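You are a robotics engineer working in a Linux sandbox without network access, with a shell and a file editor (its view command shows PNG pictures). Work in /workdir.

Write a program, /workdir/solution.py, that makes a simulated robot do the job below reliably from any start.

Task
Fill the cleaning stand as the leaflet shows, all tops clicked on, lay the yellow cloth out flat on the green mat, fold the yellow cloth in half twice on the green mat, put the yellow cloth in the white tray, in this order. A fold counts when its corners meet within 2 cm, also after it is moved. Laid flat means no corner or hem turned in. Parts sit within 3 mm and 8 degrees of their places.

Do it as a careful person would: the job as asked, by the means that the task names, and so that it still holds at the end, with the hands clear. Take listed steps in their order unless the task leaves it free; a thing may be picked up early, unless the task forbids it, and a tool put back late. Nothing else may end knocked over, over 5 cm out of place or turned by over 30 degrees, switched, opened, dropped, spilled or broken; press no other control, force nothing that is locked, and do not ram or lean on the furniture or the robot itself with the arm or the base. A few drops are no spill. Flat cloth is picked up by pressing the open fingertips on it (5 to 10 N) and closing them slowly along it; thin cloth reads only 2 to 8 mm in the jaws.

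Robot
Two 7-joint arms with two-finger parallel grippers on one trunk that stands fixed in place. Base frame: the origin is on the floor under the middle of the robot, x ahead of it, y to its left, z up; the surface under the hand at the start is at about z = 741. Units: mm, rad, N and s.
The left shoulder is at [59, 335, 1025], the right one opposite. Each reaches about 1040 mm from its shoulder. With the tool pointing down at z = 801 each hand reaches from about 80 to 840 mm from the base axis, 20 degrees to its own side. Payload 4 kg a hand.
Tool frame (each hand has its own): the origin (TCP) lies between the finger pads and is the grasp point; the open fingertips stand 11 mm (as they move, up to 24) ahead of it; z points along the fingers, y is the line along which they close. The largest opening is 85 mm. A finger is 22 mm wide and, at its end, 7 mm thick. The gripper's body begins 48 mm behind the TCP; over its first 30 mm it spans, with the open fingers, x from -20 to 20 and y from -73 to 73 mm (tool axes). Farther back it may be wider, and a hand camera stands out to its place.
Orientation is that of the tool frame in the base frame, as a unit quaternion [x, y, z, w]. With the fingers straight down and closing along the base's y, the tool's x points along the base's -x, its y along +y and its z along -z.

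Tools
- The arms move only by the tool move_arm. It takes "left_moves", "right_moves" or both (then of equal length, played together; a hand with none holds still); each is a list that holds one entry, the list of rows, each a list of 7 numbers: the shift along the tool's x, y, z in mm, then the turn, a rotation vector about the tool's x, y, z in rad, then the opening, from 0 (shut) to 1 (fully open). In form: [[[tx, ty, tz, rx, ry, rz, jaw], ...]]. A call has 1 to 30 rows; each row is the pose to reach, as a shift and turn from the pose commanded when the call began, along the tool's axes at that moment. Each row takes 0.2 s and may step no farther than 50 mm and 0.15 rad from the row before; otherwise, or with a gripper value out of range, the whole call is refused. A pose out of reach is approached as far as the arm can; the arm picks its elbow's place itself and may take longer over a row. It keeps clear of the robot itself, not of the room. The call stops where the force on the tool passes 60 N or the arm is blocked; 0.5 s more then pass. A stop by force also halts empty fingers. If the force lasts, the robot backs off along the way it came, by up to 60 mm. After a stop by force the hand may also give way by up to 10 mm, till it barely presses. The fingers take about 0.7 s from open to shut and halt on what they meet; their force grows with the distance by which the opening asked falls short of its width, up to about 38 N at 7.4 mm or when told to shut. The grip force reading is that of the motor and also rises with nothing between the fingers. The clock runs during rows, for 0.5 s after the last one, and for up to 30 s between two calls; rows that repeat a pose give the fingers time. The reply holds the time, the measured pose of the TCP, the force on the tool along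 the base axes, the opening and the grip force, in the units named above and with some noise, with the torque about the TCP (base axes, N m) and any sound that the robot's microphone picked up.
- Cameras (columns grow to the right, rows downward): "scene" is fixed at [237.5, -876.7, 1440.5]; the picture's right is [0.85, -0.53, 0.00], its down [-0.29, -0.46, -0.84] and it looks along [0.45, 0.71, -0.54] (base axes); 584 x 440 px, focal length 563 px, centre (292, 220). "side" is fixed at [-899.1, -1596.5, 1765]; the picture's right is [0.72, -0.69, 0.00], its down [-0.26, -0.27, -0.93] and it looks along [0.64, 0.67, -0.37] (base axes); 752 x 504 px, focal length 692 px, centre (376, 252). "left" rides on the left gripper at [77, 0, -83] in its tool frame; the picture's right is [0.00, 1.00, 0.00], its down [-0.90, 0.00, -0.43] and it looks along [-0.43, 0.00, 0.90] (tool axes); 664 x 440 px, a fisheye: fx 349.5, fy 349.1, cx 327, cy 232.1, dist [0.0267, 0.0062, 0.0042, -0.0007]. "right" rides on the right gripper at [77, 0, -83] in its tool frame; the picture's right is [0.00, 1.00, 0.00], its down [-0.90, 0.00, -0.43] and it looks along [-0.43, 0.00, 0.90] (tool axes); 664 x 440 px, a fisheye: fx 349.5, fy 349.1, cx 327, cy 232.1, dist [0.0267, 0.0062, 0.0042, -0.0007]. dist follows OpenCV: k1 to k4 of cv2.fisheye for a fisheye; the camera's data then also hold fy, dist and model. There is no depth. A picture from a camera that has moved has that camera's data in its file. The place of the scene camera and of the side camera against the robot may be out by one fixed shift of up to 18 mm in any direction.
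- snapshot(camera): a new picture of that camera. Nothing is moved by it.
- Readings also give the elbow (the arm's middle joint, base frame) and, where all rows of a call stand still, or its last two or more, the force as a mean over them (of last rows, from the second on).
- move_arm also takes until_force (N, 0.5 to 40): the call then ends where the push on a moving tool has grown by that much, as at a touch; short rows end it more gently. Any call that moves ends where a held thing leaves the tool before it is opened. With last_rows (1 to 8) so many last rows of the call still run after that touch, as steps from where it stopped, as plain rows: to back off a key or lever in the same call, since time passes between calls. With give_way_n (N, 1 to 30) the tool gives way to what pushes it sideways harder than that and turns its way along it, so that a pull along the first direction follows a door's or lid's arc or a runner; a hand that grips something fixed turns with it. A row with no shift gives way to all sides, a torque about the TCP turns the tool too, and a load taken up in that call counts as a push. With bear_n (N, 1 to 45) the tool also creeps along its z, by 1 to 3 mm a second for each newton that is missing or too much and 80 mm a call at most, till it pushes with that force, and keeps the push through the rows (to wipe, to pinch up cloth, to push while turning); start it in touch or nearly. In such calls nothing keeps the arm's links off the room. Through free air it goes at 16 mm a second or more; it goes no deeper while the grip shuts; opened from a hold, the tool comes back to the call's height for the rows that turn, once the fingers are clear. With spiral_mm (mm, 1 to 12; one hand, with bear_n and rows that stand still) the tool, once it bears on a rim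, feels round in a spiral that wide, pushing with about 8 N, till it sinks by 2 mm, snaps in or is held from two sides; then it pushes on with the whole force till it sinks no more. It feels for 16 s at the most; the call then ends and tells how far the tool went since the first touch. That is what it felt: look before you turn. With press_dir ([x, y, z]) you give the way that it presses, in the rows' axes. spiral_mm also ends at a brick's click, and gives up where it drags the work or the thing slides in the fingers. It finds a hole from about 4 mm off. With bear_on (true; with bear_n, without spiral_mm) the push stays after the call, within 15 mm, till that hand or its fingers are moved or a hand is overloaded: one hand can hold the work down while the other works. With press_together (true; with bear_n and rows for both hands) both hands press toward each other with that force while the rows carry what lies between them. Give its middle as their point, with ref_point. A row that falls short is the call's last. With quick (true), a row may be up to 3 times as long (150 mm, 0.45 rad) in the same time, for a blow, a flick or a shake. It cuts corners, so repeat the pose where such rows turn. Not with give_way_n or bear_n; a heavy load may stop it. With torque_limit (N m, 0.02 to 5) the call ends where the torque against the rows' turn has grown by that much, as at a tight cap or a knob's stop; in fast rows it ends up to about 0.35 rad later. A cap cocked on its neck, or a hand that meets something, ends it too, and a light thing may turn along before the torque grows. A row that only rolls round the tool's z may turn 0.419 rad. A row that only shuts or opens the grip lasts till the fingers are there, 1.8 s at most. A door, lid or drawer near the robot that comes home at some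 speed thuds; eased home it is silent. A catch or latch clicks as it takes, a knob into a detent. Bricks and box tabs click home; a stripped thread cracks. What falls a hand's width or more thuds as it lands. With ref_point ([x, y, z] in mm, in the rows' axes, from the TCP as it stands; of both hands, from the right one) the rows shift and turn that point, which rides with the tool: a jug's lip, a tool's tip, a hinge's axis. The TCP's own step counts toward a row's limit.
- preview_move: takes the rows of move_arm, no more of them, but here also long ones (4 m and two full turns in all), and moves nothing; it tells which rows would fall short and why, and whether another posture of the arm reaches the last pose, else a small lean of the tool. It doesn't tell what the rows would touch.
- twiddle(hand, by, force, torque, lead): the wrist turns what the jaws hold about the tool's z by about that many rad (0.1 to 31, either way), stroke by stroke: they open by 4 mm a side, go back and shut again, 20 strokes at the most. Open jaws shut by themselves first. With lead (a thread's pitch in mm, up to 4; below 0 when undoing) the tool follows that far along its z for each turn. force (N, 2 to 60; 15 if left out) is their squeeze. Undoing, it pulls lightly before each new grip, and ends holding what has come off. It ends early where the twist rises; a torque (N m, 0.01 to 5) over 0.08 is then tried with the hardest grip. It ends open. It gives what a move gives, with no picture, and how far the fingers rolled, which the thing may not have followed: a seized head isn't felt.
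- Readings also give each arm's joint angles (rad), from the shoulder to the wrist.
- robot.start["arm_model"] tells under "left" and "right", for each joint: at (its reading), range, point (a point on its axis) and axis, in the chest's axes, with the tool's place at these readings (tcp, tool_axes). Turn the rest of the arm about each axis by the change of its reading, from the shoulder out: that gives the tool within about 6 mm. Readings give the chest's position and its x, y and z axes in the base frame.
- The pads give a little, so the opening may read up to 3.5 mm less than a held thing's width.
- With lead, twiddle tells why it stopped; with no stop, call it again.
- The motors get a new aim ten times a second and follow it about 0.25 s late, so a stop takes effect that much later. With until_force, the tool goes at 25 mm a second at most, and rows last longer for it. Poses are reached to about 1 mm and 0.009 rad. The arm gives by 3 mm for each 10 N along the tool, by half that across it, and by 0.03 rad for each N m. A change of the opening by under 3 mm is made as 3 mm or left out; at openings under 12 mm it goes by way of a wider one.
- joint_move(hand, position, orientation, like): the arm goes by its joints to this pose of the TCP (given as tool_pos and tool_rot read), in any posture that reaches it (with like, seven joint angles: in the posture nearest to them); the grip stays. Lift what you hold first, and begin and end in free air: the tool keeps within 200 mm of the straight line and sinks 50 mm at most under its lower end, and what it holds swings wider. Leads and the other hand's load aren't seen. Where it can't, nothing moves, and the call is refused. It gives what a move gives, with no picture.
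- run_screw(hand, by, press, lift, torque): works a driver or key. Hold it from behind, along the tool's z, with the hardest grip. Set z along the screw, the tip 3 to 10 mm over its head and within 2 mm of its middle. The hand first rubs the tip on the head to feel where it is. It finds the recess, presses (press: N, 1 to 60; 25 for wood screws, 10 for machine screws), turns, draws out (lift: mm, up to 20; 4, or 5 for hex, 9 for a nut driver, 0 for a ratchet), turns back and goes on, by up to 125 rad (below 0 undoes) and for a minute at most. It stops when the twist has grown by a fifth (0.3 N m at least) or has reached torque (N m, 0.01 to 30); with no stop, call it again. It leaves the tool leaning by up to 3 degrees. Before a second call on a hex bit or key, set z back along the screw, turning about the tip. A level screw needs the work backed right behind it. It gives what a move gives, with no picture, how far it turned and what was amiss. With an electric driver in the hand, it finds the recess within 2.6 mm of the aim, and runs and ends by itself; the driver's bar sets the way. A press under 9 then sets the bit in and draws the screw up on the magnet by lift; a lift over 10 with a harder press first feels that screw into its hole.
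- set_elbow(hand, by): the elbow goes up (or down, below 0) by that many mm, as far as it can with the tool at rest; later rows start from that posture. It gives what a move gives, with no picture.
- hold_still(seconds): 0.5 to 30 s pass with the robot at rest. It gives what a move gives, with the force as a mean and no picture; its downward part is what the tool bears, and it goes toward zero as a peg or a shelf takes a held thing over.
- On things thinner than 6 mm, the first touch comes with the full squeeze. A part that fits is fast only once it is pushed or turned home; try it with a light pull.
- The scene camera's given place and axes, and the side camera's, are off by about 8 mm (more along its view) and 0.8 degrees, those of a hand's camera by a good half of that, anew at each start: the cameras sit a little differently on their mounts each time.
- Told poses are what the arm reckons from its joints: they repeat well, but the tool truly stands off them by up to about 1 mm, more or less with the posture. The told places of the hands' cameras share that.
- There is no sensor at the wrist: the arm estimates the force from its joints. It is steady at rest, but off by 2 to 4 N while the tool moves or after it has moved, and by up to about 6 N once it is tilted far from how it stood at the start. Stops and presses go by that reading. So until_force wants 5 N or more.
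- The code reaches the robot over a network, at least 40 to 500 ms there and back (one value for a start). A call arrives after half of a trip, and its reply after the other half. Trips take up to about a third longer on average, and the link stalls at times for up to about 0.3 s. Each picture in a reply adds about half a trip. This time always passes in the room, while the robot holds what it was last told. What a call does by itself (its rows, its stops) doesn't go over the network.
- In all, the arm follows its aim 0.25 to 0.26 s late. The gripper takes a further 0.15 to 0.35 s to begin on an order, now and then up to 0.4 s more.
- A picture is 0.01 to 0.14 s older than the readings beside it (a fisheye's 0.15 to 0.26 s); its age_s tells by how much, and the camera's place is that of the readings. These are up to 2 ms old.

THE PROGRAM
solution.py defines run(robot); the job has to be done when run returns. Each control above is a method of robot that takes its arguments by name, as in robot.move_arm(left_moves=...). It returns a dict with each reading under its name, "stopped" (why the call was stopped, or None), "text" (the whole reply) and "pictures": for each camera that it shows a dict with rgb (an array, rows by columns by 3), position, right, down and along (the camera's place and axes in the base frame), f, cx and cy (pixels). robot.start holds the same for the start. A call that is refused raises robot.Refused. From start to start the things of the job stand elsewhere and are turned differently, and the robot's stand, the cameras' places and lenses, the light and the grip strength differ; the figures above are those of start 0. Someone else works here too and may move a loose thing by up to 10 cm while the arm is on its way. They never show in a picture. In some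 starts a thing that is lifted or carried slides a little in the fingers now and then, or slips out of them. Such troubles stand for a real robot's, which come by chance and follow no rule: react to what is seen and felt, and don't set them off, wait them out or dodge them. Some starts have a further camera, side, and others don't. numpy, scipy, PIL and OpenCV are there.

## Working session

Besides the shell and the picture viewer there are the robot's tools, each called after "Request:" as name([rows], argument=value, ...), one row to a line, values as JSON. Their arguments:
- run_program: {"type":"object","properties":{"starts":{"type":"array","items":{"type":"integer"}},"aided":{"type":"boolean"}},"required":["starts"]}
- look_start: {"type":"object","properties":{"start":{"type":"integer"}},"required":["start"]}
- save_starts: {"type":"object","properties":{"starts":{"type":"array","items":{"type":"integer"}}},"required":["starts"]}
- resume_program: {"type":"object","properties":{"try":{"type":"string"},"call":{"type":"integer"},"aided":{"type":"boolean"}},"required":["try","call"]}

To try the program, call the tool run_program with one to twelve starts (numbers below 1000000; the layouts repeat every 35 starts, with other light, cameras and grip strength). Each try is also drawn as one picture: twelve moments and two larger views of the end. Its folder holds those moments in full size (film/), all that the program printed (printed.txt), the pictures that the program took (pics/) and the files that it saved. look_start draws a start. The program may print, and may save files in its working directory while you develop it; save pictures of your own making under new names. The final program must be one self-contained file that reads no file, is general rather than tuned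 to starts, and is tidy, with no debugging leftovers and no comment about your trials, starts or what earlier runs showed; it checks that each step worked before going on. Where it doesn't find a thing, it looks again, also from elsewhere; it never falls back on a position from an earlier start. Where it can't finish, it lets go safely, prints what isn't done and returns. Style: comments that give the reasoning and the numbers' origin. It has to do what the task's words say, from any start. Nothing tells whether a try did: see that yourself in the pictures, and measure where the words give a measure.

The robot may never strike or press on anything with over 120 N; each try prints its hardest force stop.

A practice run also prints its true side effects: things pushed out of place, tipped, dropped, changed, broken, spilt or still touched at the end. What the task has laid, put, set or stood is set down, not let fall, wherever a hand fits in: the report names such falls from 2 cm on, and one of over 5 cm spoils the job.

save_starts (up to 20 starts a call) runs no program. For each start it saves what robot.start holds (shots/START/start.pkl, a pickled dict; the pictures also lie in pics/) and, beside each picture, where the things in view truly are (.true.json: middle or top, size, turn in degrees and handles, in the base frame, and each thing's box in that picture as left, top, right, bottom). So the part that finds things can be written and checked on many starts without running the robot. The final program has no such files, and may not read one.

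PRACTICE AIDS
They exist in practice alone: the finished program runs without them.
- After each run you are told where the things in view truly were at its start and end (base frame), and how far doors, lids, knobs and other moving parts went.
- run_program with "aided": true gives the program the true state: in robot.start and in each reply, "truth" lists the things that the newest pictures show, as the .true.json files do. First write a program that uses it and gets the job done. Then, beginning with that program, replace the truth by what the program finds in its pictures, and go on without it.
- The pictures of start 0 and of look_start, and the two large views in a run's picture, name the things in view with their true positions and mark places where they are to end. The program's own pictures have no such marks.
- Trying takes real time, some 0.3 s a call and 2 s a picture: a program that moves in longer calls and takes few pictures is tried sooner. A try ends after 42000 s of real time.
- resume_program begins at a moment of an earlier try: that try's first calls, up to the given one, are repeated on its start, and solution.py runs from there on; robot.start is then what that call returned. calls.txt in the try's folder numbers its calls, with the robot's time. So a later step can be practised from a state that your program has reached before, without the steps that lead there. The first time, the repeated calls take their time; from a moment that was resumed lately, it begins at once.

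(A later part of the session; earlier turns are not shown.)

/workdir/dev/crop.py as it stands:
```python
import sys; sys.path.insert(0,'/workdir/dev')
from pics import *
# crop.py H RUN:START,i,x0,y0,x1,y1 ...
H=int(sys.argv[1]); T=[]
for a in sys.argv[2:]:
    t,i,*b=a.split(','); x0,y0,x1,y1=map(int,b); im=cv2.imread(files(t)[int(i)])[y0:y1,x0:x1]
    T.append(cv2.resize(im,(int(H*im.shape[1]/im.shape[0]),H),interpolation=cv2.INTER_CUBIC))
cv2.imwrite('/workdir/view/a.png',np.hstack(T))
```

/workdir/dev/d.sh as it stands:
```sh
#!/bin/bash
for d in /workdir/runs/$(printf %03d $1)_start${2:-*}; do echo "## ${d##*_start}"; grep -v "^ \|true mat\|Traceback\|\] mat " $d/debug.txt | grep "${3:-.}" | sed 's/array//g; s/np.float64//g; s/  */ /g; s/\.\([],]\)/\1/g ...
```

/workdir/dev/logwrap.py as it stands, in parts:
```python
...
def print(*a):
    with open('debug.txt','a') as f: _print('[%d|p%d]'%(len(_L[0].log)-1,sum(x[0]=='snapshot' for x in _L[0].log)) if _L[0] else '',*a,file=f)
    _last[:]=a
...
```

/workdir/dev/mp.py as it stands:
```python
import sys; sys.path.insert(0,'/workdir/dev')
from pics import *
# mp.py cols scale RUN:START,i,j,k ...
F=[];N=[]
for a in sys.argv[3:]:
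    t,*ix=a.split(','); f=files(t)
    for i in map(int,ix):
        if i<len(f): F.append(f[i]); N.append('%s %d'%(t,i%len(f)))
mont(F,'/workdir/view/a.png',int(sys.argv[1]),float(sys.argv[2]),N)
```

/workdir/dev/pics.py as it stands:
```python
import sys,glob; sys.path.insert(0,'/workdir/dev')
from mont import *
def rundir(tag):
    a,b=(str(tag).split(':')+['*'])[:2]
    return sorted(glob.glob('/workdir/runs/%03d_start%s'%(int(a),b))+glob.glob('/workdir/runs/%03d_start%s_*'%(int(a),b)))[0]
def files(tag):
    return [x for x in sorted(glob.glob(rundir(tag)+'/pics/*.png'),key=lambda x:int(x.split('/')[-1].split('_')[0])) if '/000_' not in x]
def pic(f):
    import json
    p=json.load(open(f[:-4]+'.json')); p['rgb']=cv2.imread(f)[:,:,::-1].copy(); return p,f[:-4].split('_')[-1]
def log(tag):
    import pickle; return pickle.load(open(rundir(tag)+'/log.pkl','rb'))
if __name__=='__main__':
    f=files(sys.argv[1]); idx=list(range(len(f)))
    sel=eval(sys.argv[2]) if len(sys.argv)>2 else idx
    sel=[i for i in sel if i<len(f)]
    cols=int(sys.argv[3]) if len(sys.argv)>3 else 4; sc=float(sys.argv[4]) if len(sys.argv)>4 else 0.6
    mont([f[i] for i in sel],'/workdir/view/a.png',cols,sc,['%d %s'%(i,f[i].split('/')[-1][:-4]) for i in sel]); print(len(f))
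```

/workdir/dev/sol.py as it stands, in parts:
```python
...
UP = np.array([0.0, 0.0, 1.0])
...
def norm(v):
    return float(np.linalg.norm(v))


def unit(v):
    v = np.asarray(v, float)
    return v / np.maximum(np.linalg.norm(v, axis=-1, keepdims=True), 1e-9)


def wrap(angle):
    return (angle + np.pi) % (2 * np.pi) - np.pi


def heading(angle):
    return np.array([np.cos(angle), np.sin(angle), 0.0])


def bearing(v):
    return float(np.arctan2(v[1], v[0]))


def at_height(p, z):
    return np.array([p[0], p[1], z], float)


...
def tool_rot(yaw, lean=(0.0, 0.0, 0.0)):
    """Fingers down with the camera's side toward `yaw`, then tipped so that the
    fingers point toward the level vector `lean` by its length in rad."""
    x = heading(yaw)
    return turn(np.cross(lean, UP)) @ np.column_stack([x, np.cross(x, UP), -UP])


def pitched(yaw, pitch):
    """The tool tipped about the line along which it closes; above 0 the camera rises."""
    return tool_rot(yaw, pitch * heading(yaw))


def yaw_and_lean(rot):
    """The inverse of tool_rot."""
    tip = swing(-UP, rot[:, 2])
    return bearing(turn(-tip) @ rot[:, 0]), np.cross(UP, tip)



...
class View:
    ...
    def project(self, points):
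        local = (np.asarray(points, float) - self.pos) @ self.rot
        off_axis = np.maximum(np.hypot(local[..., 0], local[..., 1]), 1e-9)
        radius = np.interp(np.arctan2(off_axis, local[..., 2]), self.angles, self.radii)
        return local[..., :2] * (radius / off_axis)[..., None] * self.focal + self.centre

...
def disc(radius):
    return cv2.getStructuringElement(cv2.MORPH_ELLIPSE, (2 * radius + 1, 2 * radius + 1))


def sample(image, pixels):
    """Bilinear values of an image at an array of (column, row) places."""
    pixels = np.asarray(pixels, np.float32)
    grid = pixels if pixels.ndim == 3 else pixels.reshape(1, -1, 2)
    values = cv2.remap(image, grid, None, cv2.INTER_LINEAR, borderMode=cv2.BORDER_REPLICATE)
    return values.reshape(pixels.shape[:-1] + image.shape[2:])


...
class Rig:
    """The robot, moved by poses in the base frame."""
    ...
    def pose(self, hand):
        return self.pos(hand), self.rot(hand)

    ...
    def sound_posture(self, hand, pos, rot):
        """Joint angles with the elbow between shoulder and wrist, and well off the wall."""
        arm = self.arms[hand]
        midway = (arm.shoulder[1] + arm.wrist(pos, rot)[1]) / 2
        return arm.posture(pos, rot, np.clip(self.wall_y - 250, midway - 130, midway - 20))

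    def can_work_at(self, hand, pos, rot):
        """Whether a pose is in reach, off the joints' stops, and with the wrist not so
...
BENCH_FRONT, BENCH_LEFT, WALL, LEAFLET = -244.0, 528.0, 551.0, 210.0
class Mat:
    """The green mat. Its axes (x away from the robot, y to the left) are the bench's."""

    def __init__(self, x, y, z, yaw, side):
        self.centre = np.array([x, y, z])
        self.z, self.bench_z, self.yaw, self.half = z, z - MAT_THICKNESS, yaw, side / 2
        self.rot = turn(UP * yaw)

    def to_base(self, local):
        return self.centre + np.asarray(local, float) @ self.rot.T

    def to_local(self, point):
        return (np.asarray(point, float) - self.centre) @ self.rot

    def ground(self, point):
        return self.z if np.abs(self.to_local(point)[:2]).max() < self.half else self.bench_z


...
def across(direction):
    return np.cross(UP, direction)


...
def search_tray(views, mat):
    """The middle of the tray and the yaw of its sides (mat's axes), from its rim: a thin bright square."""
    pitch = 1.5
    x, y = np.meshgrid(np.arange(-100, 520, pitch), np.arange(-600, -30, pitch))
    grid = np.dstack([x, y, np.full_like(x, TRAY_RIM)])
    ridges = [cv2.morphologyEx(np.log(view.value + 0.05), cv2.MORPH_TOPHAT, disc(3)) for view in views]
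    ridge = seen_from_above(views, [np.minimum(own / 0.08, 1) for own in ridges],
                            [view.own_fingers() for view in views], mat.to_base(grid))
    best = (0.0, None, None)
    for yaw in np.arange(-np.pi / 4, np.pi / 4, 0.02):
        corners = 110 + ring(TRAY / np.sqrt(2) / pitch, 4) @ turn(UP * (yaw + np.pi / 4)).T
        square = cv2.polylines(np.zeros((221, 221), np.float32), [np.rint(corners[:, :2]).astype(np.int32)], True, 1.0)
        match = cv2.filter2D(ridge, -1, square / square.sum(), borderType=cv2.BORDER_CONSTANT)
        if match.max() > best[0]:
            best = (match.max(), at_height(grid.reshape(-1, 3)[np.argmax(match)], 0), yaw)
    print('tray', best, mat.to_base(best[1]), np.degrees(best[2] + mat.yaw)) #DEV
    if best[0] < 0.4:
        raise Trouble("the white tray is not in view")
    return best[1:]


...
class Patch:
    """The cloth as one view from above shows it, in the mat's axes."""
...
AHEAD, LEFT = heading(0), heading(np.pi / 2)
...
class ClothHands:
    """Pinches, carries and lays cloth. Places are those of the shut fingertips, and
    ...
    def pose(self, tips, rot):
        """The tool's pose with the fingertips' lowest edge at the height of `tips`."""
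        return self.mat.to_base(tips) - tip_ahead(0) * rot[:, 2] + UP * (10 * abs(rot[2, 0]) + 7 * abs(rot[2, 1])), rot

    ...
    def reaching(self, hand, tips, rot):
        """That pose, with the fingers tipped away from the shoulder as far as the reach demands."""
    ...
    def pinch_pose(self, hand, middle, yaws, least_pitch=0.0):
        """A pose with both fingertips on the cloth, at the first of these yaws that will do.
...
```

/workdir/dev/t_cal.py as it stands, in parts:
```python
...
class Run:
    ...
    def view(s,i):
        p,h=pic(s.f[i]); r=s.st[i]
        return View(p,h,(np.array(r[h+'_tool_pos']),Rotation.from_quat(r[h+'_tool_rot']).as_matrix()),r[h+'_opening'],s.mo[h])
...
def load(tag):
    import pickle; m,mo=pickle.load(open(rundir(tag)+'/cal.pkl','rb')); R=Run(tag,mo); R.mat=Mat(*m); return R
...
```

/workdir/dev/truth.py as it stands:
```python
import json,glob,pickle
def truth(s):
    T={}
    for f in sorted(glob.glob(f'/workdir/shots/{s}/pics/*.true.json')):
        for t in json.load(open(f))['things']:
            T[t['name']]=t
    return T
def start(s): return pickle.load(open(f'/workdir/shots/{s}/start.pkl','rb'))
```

```bash
cd /workdir; cat > dev/t_tray.py <<'E'
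from truth import *
from sol import *
def towing_path(start, way, end, out):
    first, last = at_height(start,0) - 160 * way, end - (160 + 90) * out
    reach = 0.36 * norm(last - first)
    t = np.linspace(0, 1, 11)[1:, None]
    points = np.array([first, first + reach * way, last - reach * out, last])[:,None]
    while len(points) > 2:
        points = (1 - t) * points[:-1] + t * points[1:]
    ways = unit(points[1] - points[0])
    return [*zip((1 - t) * points[0] + t * points[1] + 160 * ways, ways), *((end - run * out, out) for run in (60, 30, 0))]
class R: pass
T_=[]
for s in range(35):
    T=truth(s); r=R(); r.start=start(s); rig=Rig(r)
    m,t=T['green mat'],T['white tray'] if 'white tray' in T else T['tray']
    mc=np.array(m.get('top') or m.get('centre')); myaw=wrap(4*np.radians(m['yaw']))/4
    mat=Mat(*mc,myaw,400); H=ClothHands(rig,mat)
    c=at_height(mat.to_local(np.array(t.get('centre') or t.get('top'))),0); ty=np.radians(t['yaw'])-myaw
    out=[]; im=np.full((200,230,3),255,np.uint8); px=lambda p:np.rint(np.stack([(230-p[...,1])/3.3,(420-p[...,0])/3.3],-1)).astype(np.int32)
    cv2.polylines(im,[px(np.array([c+150*heading(ty+np.pi/4+k*np.pi/2) for k in range(4)]))],True,(0,0,0)); cv2.rectangle(im,tuple(px(np.array([200,200.]))),tuple(px(np.array([-200,-200.]))),(0,160,0))
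    cv2.rectangle(im,tuple(px(np.array([420,400.]))),tuple(px(np.array([225,10.]))),(0,0,0))
    for k in range(4):
        b=wrap(ty+k*np.pi/2+np.pi/4)
        if not -2.2<b<-0.1: continue
        ls=[]
        for p,w in towing_path(np.array([-13,-12,0.]),heading(-np.pi/4),c+75*heading(b),heading(b)):
            pos,rot=H.reaching('right',p+30*UP,pitched(myaw+bearing(w)+np.pi/2,0))
            l=yaw_and_lean(rot)[1]@mat.rot; ls.append((l@w,l@across(w)))
            col=(255,0,0) if b<-1.1 else (0,0,255)
            cv2.circle(im,tuple(px(p)),2,col,-1); cv2.circle(im,tuple(px(p-75*w+106*across(w))),0,col,-1)
        ls=np.array(ls)
        out.append('%4.0f: max %.2f end roll %.2f pitch %.2f'%(np.degrees(b),np.linalg.norm(ls,axis=1).max(),*ls[-1]))
    print('%2d'%s,c[:2].round(),' | '.join(sorted(out,key=lambda x:float(x[:4])))); cv2.putText(im,str(s),(200,190),0,0.5,(0,0,0)); T_.append(im)
cv2.imwrite('../view/a.png',np.vstack([np.hstack(T_[k:k+7]) for k in range(0,35,7)]))
E
cd dev; python3 t_tray.py
```

```text
 0 [ 204. -355.]  -97: max 0.36 end roll 0.00 pitch 0.00 |   -7: max 0.20 end roll 0.20 pitch 0.03
 1 [ 273. -318.] -110: max 1.18 end roll -0.12 pitch 0.46 |  -20: max 0.82 end roll 0.78 pitch 0.25
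 2 [ 223. -330.] -105: max 1.00 end roll -0.06 pitch 0.33 |  -15: max 0.62 end roll 0.60 pitch 0.16
 3 [ 174. -377.]  -56: max 0.44 end roll 0.29 pitch 0.33
 4 [ 241. -320.] -115: max 0.68 end roll 0.00 pitch 0.00 |  -25: max 0.28 end roll 0.26 pitch 0.11
 5 [ 166. -352.] -118: max 0.72 end roll -0.01 pitch 0.04 |  -28: max 0.34 end roll 0.32 pitch 0.13
 6 [ 123. -381.]  -47: max 0.08 end roll 0.06 pitch 0.05
 7 [ 167. -364.]  -56: max 0.04 end roll 0.02 pitch 0.03
 8 [ 295. -306.] -123: max 1.18 end roll -0.04 pitch 0.04 |  -33: max 0.38 end roll 0.28 pitch 0.26
 9 [ 234. -328.]  -41: max 0.44 end roll 0.35 pitch 0.27
10 [ 245. -328.] -125: max 1.08 end roll -0.04 pitch 0.07 |  -35: max 0.40 end roll 0.34 pitch 0.21
11 [ 235. -333.] -102: max 0.80 end roll -0.05 pitch 0.19 |  -12: max 0.48 end roll 0.46 pitch 0.14
12 [ 206. -328.] -103: max 0.68 end roll -0.02 pitch 0.14 |  -13: max 0.42 end roll 0.41 pitch 0.10
13 [ 263. -306.] -101: max 0.72 end roll -0.02 pitch 0.22 |  -11: max 0.48 end roll 0.47 pitch 0.08
14 [ 159. -348.] -112: max 0.44 end roll 0.00 pitch 0.00 |  -22: max 0.10 end roll 0.09 pitch 0.04
15 [ 168. -336.]  -39: max 0.14 end roll 0.12 pitch 0.08
16 [ 134. -379.] -126: max 0.40 end roll 0.00 pitch 0.00 |  -36: max 0.00 end roll 0.00 pitch 0.00
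17 [ 286. -275.]  -78: max 0.78 end roll 0.11 pitch 0.55
18 [ 289. -316.] -118: max 1.18 end roll -0.11 pitch 0.26 |  -28: max 0.60 end roll 0.54 pitch 0.26
19 [ 255. -332.] -102: max 0.64 end roll -0.02 pitch 0.12 |  -12: max 0.38 end roll 0.37 pitch 0.08
20 [ 241. -325.]  -38: max 0.30 end roll 0.22 pitch 0.20
21 [ 185. -358.]  -59: max 0.52 end roll 0.33 pitch 0.40
22 [ 268. -333.]  -70: max 0.44 end roll 0.19 pitch 0.40
23 [ 125. -382.] -121: max 0.34 end roll 0.00 pitch 0.00 |  -31: max 0.00 end roll 0.00 pitch 0.00
24 [ 161. -369.]  -39: max 0.18 end roll 0.16 pitch 0.09
25 [ 305. -277.]  -69: max 1.00 end roll 0.35 pitch 0.89
26 [ 225. -345.]  -98: max 0.52 end roll -0.01 pitch 0.10 |   -8: max 0.34 end roll 0.34 pitch 0.05
27 [ 124. -364.]  -57: max 0.14 end roll 0.09 pitch 0.11
28 [ 210. -357.] -118: max 0.94 end roll -0.03 pitch 0.05 |  -28: max 0.36 end roll 0.30 pitch 0.19
29 [ 224. -356.]  -56: max 0.10 end roll 0.06 pitch 0.08
30 [ 286. -305.] -112: max 1.00 end roll -0.07 pitch 0.19 |  -22: max 0.50 end roll 0.46 pitch 0.19
31 [ 170. -344.]  -45: max 0.12 end roll 0.09 pitch 0.07
32 [ 171. -366.]  -54: max 0.44 end roll 0.30 pitch 0.32
33 [ 235. -338.]  -50: max 0.36 end roll 0.26 pitch 0.25
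34 [ 196. -354.] -118: max 0.76 end roll 0.00 pitch 0.00 |  -28: max 0.30 end roll 0.26 pitch 0.14
```

View /workdir/view/a.png

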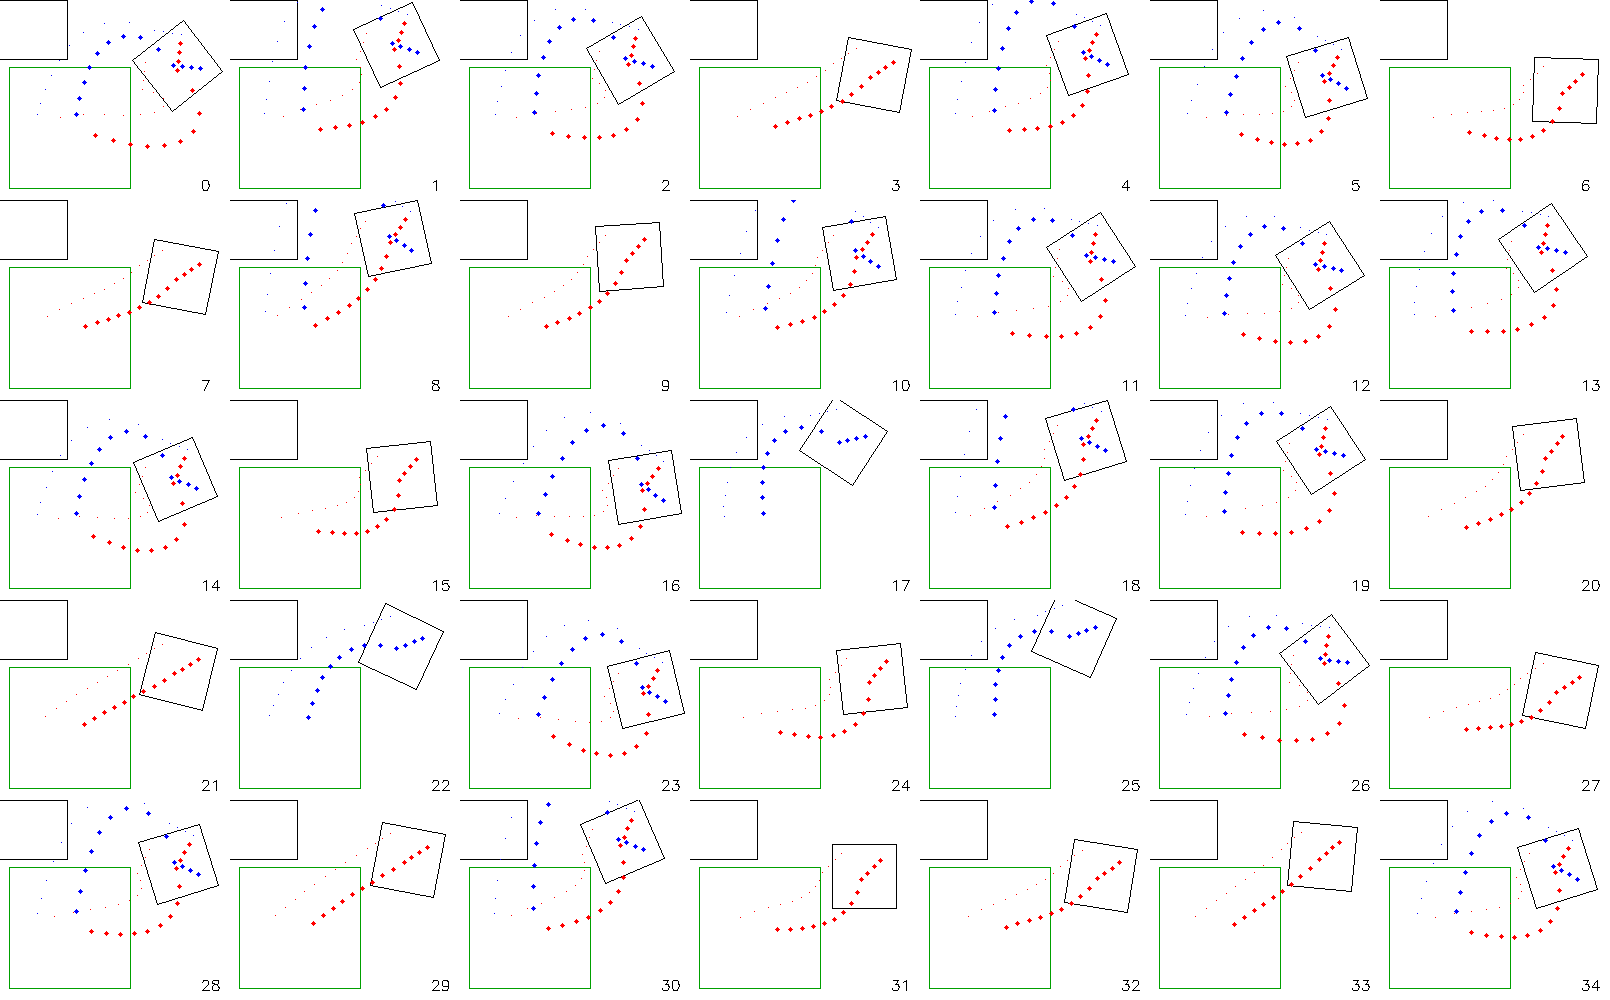

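```bash
cd /workdir
python3 dev/mp.py 4 0.6 22:0,27,28,29,30,31,32 22:24,26,27,29,30,31 22:25,27,29,30 22:3,29 22:4,28; dev/d.sh 22 '*' 'next\|lowest\|abreast\|pinched' 150 | head -70
```

```text
## 0
[88|p26] lowest {-1.6: (45.0), -0.9: (30.0)} 160.0 [ 10.81 -143.83 190. ]
[94|p27] abreast 152.80518309478734 [ 0.5 -2.4 0.1] [0. 1.5 0.7]
[101|p29] next [-123.06 -94.66 0. ] 0.41132680434961055 [212, 57] 261.7300468453104
[107|p30] pinched ('right', 2.4, (2.2))
[110|p31] abreast 126.5 [ 1.5 0.2 -0.2] [ 1. -0.6 -0.3]
[153|p42] lowest {-1.6: (27.0)} 184.0 [ -20.58 -132.56 206. ]
[159|p43] abreast 141.28981785349634 [-0.9 -0.9 1.1] [0.7 1.5 0.5]
[166|p45] next [-97.1 -44.29 0. ] 0.42890486962157404 [72, 187] 197.99524407245636
[172|p46] pinched ('right', 2.4, (1.9))
[175|p47] abreast 126.5 [ 1.2 -5.4 -0.9] [ 1.4 7.7 -0.4]
[194|p51] pinched ('right', 9.6, (2.2)) ('left', 2.4, (2.5))
[198|p53] abreast 127.91796749432574 [ 1.1 -1.3 0.8] [2. 0. 0.4]
[217|p57] pinched ('right', 2.4, (2.2)) ('left', 2.4, (2.3))
[221|p59] abreast 130.8490190770327 [0.4 0.3 0.9] [ 0. 1.3 -0.6]
[248|p68] pinched ('right', 2.4, (2.0)) ('left', 2.4, (2.3))
[252|p70] abreast 134.08500803460336 [-0.4 0.3 -1.1] [ 0.1 2.7 -0.9]
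[269|p75] pinched ('right', 2.0, (2.4))
## 24
[86|p25] lowest {-1.6: (33.0)} 176.0 [-46.86 -81.47 192. ]
[92|p26] abreast 151.76387295555904 [ 1.1 -0.8 0.6] [-0.5 0.3 0.7]
[99|p28] next [-110.88 -94.84 0. ] 0.5145473871325441 [147, 62] 254.34916919089892
[105|p29] pinched ('right', 2.3, (5.9))
[108|p30] abreast 126.5 [0.2 0. 1.3] [0.2 0.1 0.8]
[143|p42] lowest {-1.6: (57.0), -0.9: (51.0), -0.2: (30.0)} 160.0 [-64.57 -63.37 186. ]
[149|p43] abreast 152.1388627254676 [0.8 0.2 0.8] [ 0.6 -0.3 1. ]
[156|p45] next [-86.79 -22.8 0. ] 1.8618689663500512 [212, 42] 182.71927896782947
[206|p60] lowest {-1.6: (48.0), -0.9: (60.0), -0.2: (63.0), 0.5: (45.0)} 130.0 [-61.13 -36.86 162. ]
[212|p61] abreast 163.42632011092536 [ 0.7 -0.7 1.4] [0.9 0.3 0.7]
[219|p63] next [-101.56 19.63 0. ] 0.5300429437889911 [117, 122] 172.72285801320828
## 25
[86|p25] lowest {-1.6: (30.0)} 186.0 [-142.8 -191.91 208. ]
[92|p26] abreast 142.47441682584267 [ 1.2 -3. 0.4] [ 0.6 1.8 -1.1]
[99|p28] next [ -78.86 -122.5 0. ] 0.3876780896981773 [167, 112] 254.81670051550333
[105|p29] pinched ('right', 2.3, (4.2))
[108|p30] abreast 126.5 [ 0.8 -0.5 0.2] [ 0.2 -0.4 -1.2]
## 3
[90|p27] lowest {-1.6: (63.0), -0.9: (42.0), -0.2: (15.0)} 170.0 [-100.89 -174.8 198. ]
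[96|p28] abreast 147.97535622539678 [-0.1 1.6 -0.9] [ 0.6 -0.9 -1. ]
[103|p30] next [-99.2 -99.96 0. ] 2.0384972925559786 [207, 42] 247.50780614538644
## 4
[92|p28] lowest {-1.6: (48.0), -0.9: (45.0), -0.2: (42.0), 0.5: (21.0)} 168.0 [-46.12 -42.51 200. ]
[98|p29] abreast 143.98715385692253 [-0.5 -2.3 -1. ] [ 1.2 0. -2.4]
[105|p31] next [-138.45 -76.46 0. ] 0.4619119939654108 [177, 262] 250.8540296721503
[111|p32] pinched ('right', 2.3, (2.8))
[114|p33] abreast 126.5 [ 0.7 -1.5 -0.7] [-0.1 0.2 -2.7]
[133|p37] pinched ('right', 3.4, (3.0)) ('left', 3.0, (4.5))
[137|p39] abreast 132.08381972259008 [ 0.4 -1.8 0.8] [ 0.4 -0.2 -2.9]
[167|p49] pinched ('right', 2.7, (2.5)) ('left', 2.3, (3.5))
[171|p51] abreast 131.21843178529295 [ 0.1 0.2 -1.3] [ 0.7 -1.4 -1.5]
[190|p55] pinched ('right', 2.3, (2.7)) ('left', 2.3, (2.4))
[194|p57] abreast 131.95213002847663 [0.4 0.8 0.9] [-0.6 0.5 -2.3]
[224|p67] pinched ('right', 2.3, (2.8)) ('left', 2.3, (2.6))
[228|p69] abreast 133.17653483257158 [-0.7 0.2 -0.8] [ 2.7 1. -1.6]
[245|p74] pinched ('right', 1.9, (3.0))
```

View /workdir/view/a.png

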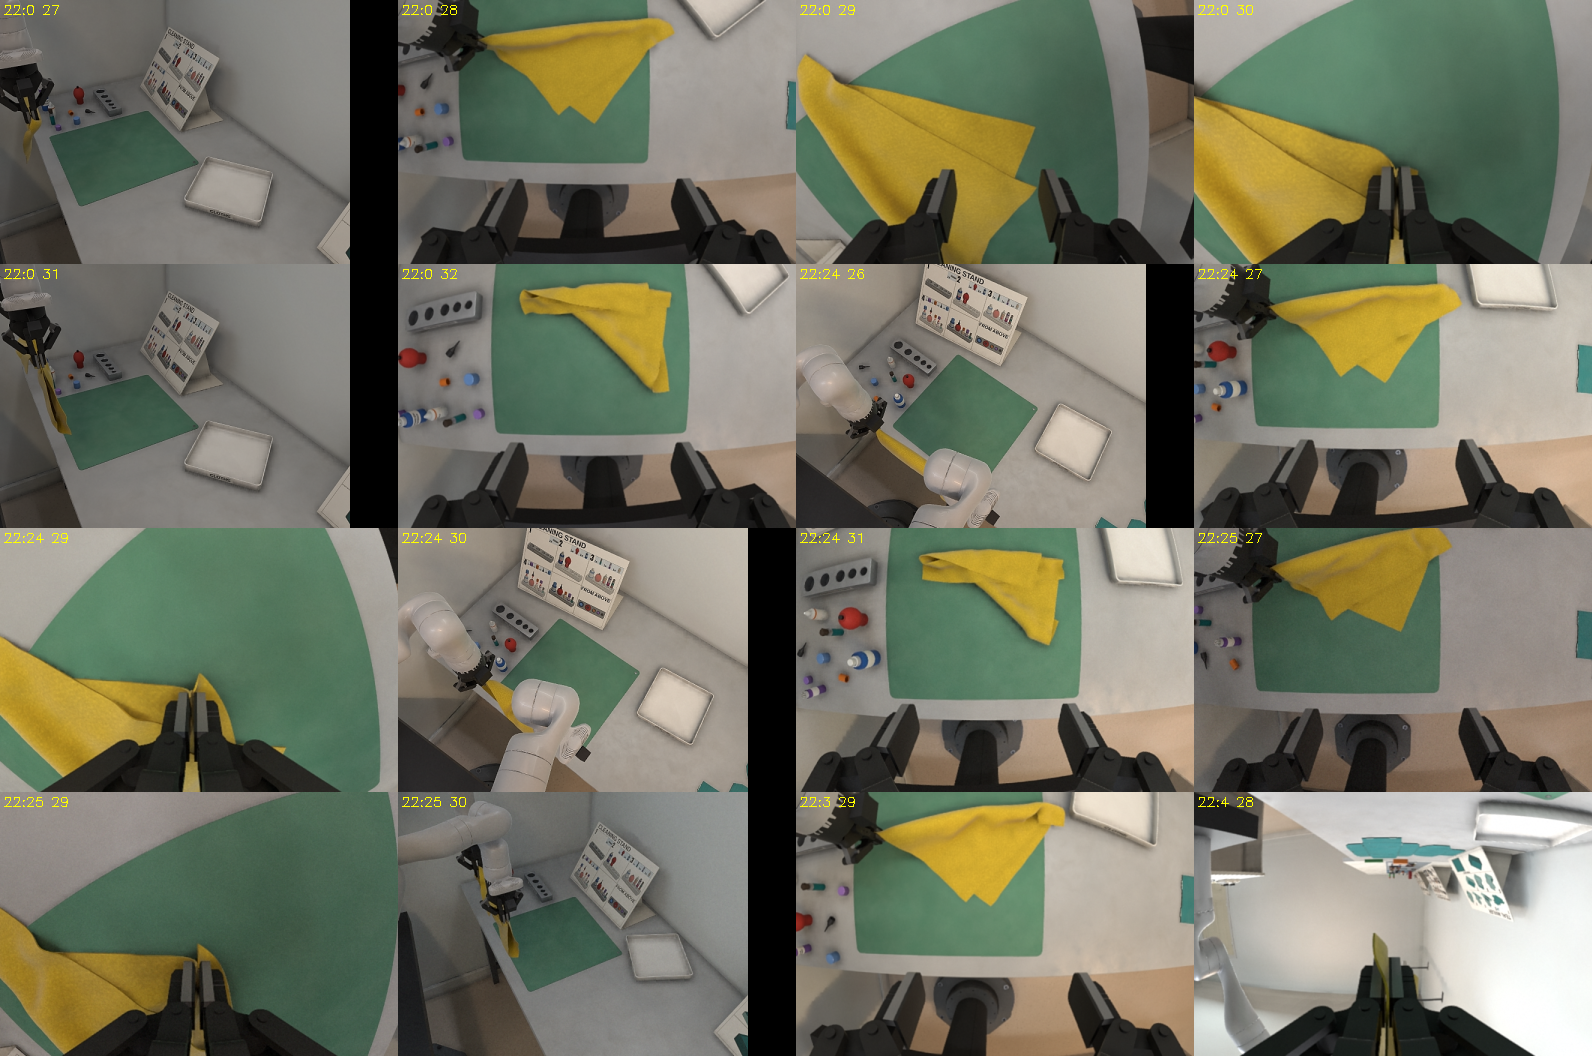

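```bash
cd /workdir; for s in 0 24 25 4; do dev/d.sh 22 $s . 190 | sed -n '/lowest/,$p' | grep -v "still\|felt" | head -14; echo; done; python3 dev/crop.py 400 22:0,31,0,60,170,320 22:0,32,180,0,480,240 22:24,31,180,0,480,240 22:25,31,150,0,520,300
```

```text
[88|p26] lowest {-1.6: (45.0), -0.9: (30.0)} 160.0 [ 10.81 -143.83 190. ]
[88|p26] CLOTH hanging [[-55, -208, 242], [14, -152, 157], [-58, -130, 268], [-64, -112, 486]] 0.13 t 213.6
[90|p26] shut left [ 10.55 -162.53 175.23] 2.0
[94|p27] abreast 152.80518309478734 [ 0.5 -2.4 0.1] [0. 1.5 0.7]
[95|p28] CLOTH hang [[-273, -26, 132], [-263, 136, 288], [-296, -90, 114], [-256, -159, 293]] 0.17 t 258.9
[101|p29] patch True 0.48 box [202. 408] [ 84. 254. 415. 228] [2.4 0.4 1.9 2.4]
[101|p29] CLOTH [[-106, -27, 1], [26, 136, 42], [-122, -94, 1], [63, -254, 0]] 0.44 t 274.0
[101|p29] next [-123.06 -94.66 0. ] 0.41132680434961055 [212, 57] 261.7300468453104
[107|p30] pinched ('right', 2.4, (2.2))
[110|p31] abreast 126.5 [ 1.5 0.2 -0.2] [ 1. -0.6 -0.3]
[111|p32] CLOTH hang [[-260, -101, 278], [-234, 132, 304], [-237, -150, 297], [-194, -151, 92]] 0.17 t 307.1
[119|p33] patch True 0.37 box [217. 302] [334. 206. 308. 46] [1.3 1.5 0.8 1.4]
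[119|p33] CLOTH [[34, -107, 3], [40, 124, 5], [55, -158, 3], [-111, -156, 1]] 0.36 t 329.9
[119|p33] ===== 329.9

[86|p25] lowest {-1.6: (33.0)} 176.0 [-46.86 -81.47 192. ]
[86|p25] CLOTH hanging [[-118, -94, 238], [-50, -78, 160], [-123, -29, 278], [-95, -14, 447]] 0.14 t 234.7
[88|p25] shut left [-46. -99.9 178.2] 1.9
[92|p26] abreast 151.76387295555904 [ 1.1 -0.8 0.6] [-0.5 0.3 0.7]
[93|p27] CLOTH hang [[-274, -11, 150], [-257, 141, 276], [-270, -92, 116], [-294, -169, 282]] 0.16 t 267.3
[99|p28] patch True 0.48 box [191. 408] [289. 0. 416. 229] [1.7 1.1 1.1 2.8]
[99|p28] CLOTH [[-97, -8, 1], [30, 142, 32], [-110, -93, 2], [52, -248, -1]] 0.44 t 284.3
[99|p28] next [-110.88 -94.84 0. ] 0.5145473871325441 [147, 62] 254.34916919089892
[105|p29] pinched ('right', 2.3, (5.9))
[108|p30] abreast 126.5 [0.2 0. 1.3] [0.2 0.1 0.8]
[109|p31] CLOTH hang [[-268, -89, 259], [-244, 133, 298], [-241, -160, 306], [-193, -154, 107]] 0.19 t 315.3
[117|p32] patch True 0.34 box [181. 294] [279. 180. 286. 56] [1.4 0.6 1.8 1. ]
[117|p32] CLOTH [[16, -96, 3], [44, 120, 3], [44, -161, 4], [-44, -148, 2]] 0.33 t 340.5
[117|p32] ===== 340.5

[86|p25] lowest {-1.6: (30.0)} 186.0 [-142.8 -191.91 208. ]
[86|p25] CLOTH hanging [[-165, -192, 234], [-141, -195, 167], [-196, -164, 285], [-180, -137, 445]] 0.14 t 191.6
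[88|p25] shut left [-142.66 -210.86 194.53] 2.3
[92|p26] abreast 142.47441682584267 [ 1.2 -3. 0.4] [ 0.6 1.8 -1.1]
[93|p27] CLOTH hang [[-298, 20, 190], [-255, 134, 287], [-277, -100, 120], [-278, -150, 263]] 0.14 t 231.3
[99|p28] patch False 0.49 box [204. 381] [140. 233. 375. 196] [1.5 0.4 1.7 2.9]
[99|p28] CLOTH [[-55, 12, 1], [36, 134, 43], [-78, -122, 1], [101, -228, -1]] 0.43 t 246.0
[99|p28] next [ -78.86 -122.5 0. ] 0.3876780896981773 [167, 112] 254.81670051550333
[105|p29] pinched ('right', 2.3, (4.2))
[108|p30] abreast 126.5 [ 0.8 -0.5 0.2] [ 0.2 -0.4 -1.2]
[109|p31] CLOTH hang [[-256, -52, 266], [-245, 132, 308], [-230, -161, 306], [-196, -111, 95]] 0.16 t 274.3
[117|p32] patch True 0.34 box [186. 292] [267. 190. 304. 65] [1.1 1.9 1.3 1.7]
[117|p32] CLOTH [[22, -50, 5], [41, 130, 2], [35, -153, 2], [-69, -114, 1]] 0.34 t 297.3
[117|p32] ===== 297.3

[92|p28] lowest {-1.6: (48.0), -0.9: (45.0), -0.2: (42.0), 0.5: (21.0)} 168.0 [-46.12 -42.51 200. ]
[92|p28] CLOTH hanging [[-64, -64, 286], [-55, -39, 167], [-32, -67, 281], [-75, -31, 474]] 0.15 t 230.1
[94|p28] shut left [-45.5 -60.69 185.87] 1.9
[98|p29] abreast 143.98715385692253 [-0.5 -2.3 -1. ] [ 1.2 0. -2.4]
[99|p30] CLOTH hang [[-351, -53, 151], [-274, 129, 303], [-227, -47, 171], [-248, -149, 304]] 0.26 t 256.4
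[105|p31] patch True 0.60 box [263. 314] [314. 172. 132. 353] [2.1 0.5 3.2 1.4]
[105|p31] CLOTH [[-138, -78, 1], [16, 131, 57], [-18, -39, 1], [30, -157, 21]] 0.54 t 271.8
[105|p31] next [-138.45 -76.46 0. ] 0.4619119939654108 [177, 262] 250.8540296721503
[111|p32] pinched ('right', 2.3, (2.8))
[114|p33] abreast 126.5 [ 0.7 -1.5 -0.7] [-0.1 0.2 -2.7]
[115|p34] CLOTH hang [[-235, -149, 295], [-241, 137, 320], [-270, 107, 130], [-211, -120, 63]] 0.12 t 298.9
[123|p35] patch True 0.73 box [238. 295] [295. 233. 290. 212] [0.4 0.5 1.8 0.4]
[123|p35] CLOTH [[40, -152, 3], [57, 130, 7], [-74, 169, 2], [-153, -113, 1]] 0.73 t 321.6
[123|p35] ===== 321.6
```

View /workdir/view/a.png

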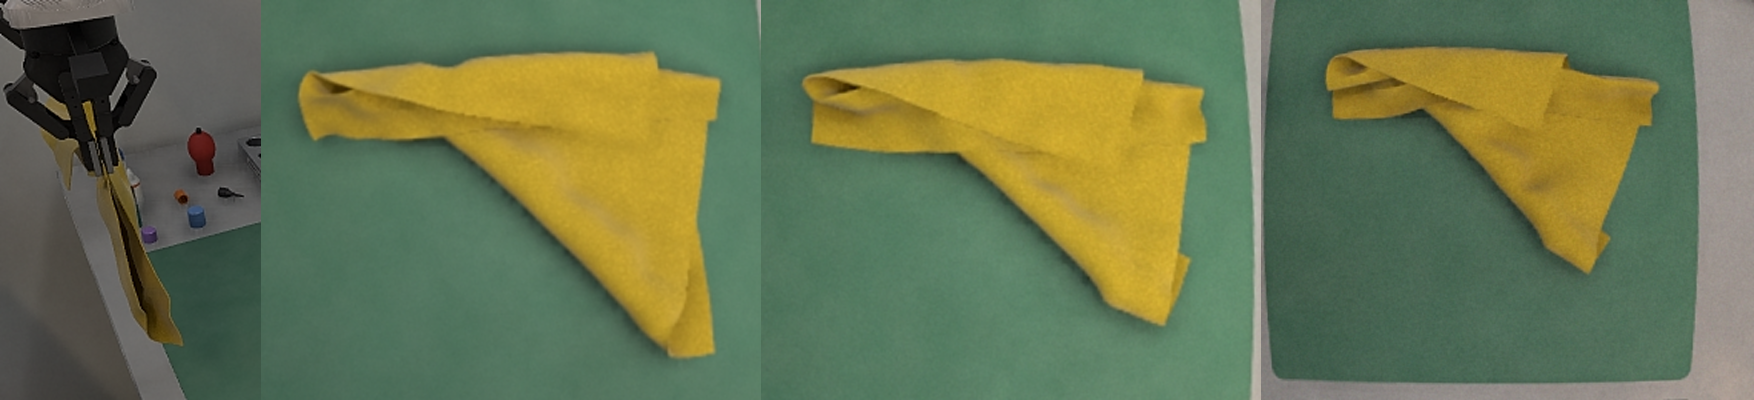

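```bash
cd /workdir
cat > dev/t_reach.py <<'E'
from truth import *
from sol import *
class R: pass
for s in range(35):
    T=truth(s); r=R(); r.start=start(s); rig=Rig(r)
    m=T['green mat']
    mc=np.array(m.get('top') or m.get('centre')); myaw=wrap(4*np.radians(m['yaw']))/4
    mat=Mat(*mc,myaw,400); H=ClothHands(rig,mat); rig.wall_y = min(mat.to_base([x, WALL, 0])[1] for x in (-450, -150))
    o=[]
    for y0 in (-10,20):
        try: o.append('%.2f'%H.pinch_pose('left',np.array([-105,y0-135,0]),[0])[1][2,0])
        except Trouble: o.append('no')
    e=H.pose(np.array([-105,180,10]),tool_rot(myaw,-0.6*mat.rot@LEFT))
    if o!=['0.00']*2 or not rig.can_work_at('left',*e): print(s,mc,o,rig.can_work_at('left',*e),rig.sound_posture('left',*e).round(2),mat.to_local(np.array(T['cleaning stand']['centre'])).round())
E
cat > dev/t_shade.py <<'E'
from t_cal import *
T=[]
for a in sys.argv[1:]:
    tag,*ix=a.split(','); R=load(tag)
    for i in ix:
        V=R.view(int(i)); P=Patch(V,R.mat)
        px=V.project(R.mat.to_base(P.grid+1.5*UP))
        sh=cv2.morphologyEx(cv2.GaussianBlur(sample(np.log(V.value+0.05),px),(0,0),1.5),cv2.MORPH_BLACKHAT,disc(7))
        ins=ndimage.distance_transform_edt(P.mask)>17
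        print(tag,i,[int(((sh>t)&ins).sum()) for t in (.05,.08,.12,.16)])
        c=(P.middle-P.grid[0,0]).astype(int); im=np.dstack([np.clip(sh*1500,0,255)]*3).astype(np.uint8); im[...,0]=np.where(ins,im[...,0],90)
        rgb=sample(V.rgb,px)[...,::-1]
        cut=lambda im:cv2.resize(np.pad(im,((200,200),(200,200),(0,0)))[c[1]+20:c[1]+380,c[0]+20:c[0]+380],(200,200),interpolation=cv2.INTER_AREA)
        T.append(np.vstack([cut(rgb),cut(im)]))
cv2.imwrite('/workdir/view/a.png',np.hstack(T))
E
cd dev; python3 t_reach.py; python3 t_shade.py 22:4,64,72,52,77 22:0,32,73 25:0,13 27:0,9
```

```text
21 [687.   9. 738.] ['0.10', '0.00'] True [ 0.18  0.92  0.41  1.69 -1.17  1.05  0.89] [ 70. 330.  13.]
24 [624. -89. 738.] ['0.10', '0.00'] True [ 0.35  0.9   0.42  1.73 -1.2   1.03  0.91] [ 71. 330.  13.]
22:4 64 [2367, 1660, 963, 353]
22:4 72 [0, 0, 0, 0]
22:4 52 [157, 84, 48, 14]
22:4 77 [1649, 858, 413, 153]
22:0 32 [1260, 648, 154, 62]
22:0 73 [0, 0, 0, 0]Traceback (most recent call last):
  File "/workdir/dev/t_shade.py", line 6, in <module>
    V=R.view(int(i)); P=Patch(V,R.mat)
  File "/workdir/dev/t_cal.py", line 15, in view
    p,h=pic(s.f[i]); r=s.st[i]
                       ~~~~^^^
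IndexError: list index out of range
```

View /workdir/view/a.png

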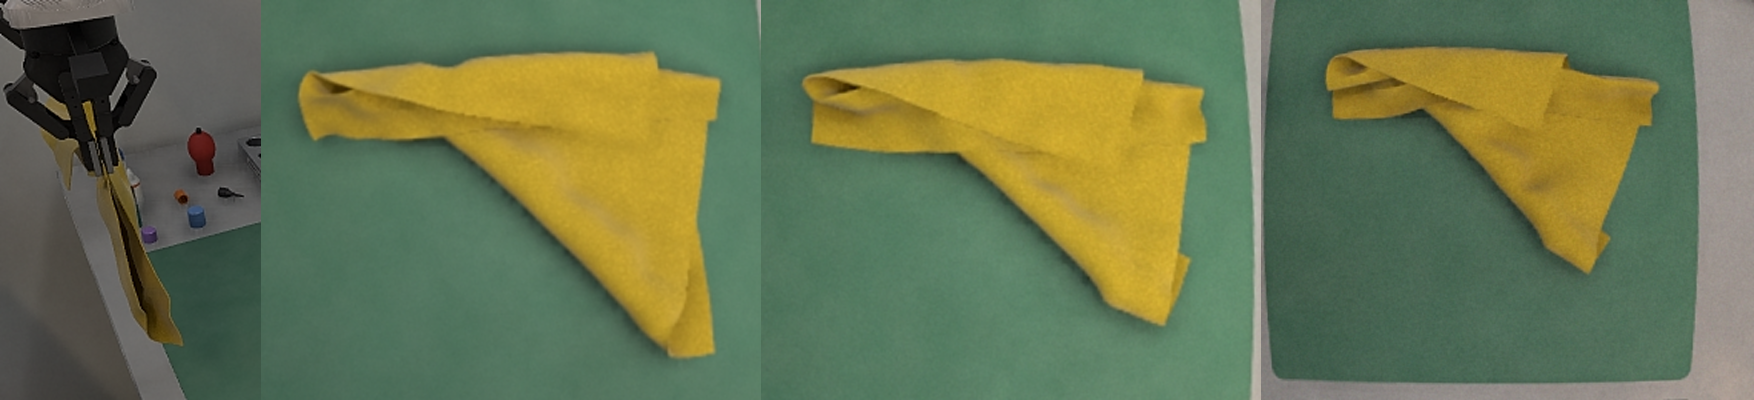

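```bash
cd /workdir/dev; sed -n 1,22p t_cal.py; python3 t_shade.py 22:4,64,72,52,77 22:0,32,73,65
```

```text
import sys,time; sys.path.insert(0,'/workdir/dev')
from pics import *; from sol import *; from truth import truth
import sol
np.set_printoptions(precision=2,suppress=True,linewidth=200)
class Run:
    def __init__(s,tag,mo=None):
        s.tag=tag; s.f=files(tag); s.L=log(tag); s.st=[]; s.tr=[]; s.call=[]; last=s.L[0][2]; T={}
        for k,(n,kw,r) in enumerate(s.L):
            if 'time_s' in r: last=r
            t=r.get('truth') or []
            for x in (t['things'] if isinstance(t,dict) else t): T[x['name']]=x
            if n=='snapshot': s.st.append(last); s.tr.append(dict(T)); s.call.append(k)
        s.mo=mo or {h:np.zeros(7) for h in HANDS}
    def view(s,i):
        p,h=pic(s.f[i]); r=s.st[i]
        return View(p,h,(np.array(r[h+'_tool_pos']),Rotation.from_quat(r[h+'_tool_rot']).as_matrix()),r[h+'_opening'],s.mo[h])
    def cal(s,sel=range(12),verbose=False):
        V=[s.view(i) for i in sel]; t=time.time(); s.mat,s.mo=calibrate(V,rough_mat(V,741)); mat,mo=s.mat,s.mo
        if verbose: print(s.tag,mat.centre,'%.2f %.2f'%(np.degrees(mat.yaw),mat.half*2),*[np.r_[mo[h][:3],np.degrees(mo[h][3:6]),100*mo[h][6]] for h in HANDS],'med %.2f'%np.median(abs(calibrate.fit.fun)),'%.1fs'%(time.time()-t))
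        return s
NAMES=dict(zip(['screen spray bottle','dust blower bulb','glue remover bottle','swab tube','lens brush','spray cap','blower nozzle','dropper cap','swab cap'],[SPRAY,BULB,GLUE,TUBE,BRUSH,SPRAY_CAP,NOZZLE,DROPPER_CAP,SWAB_CAP]))
sol.ERR=lambda p:''; sol.TRUE=lambda p:''
22:4 64 [2367, 1660, 963, 353]
22:4 72 [0, 0, 0, 0]
22:4 52 [157, 84, 48, 14]
22:4 77 [1649, 858, 413, 153]
22:0 32 [1260, 648, 154, 62]
22:0 73 [0, 0, 0, 0]
22:0 65 [1437, 828, 142, 0]
```

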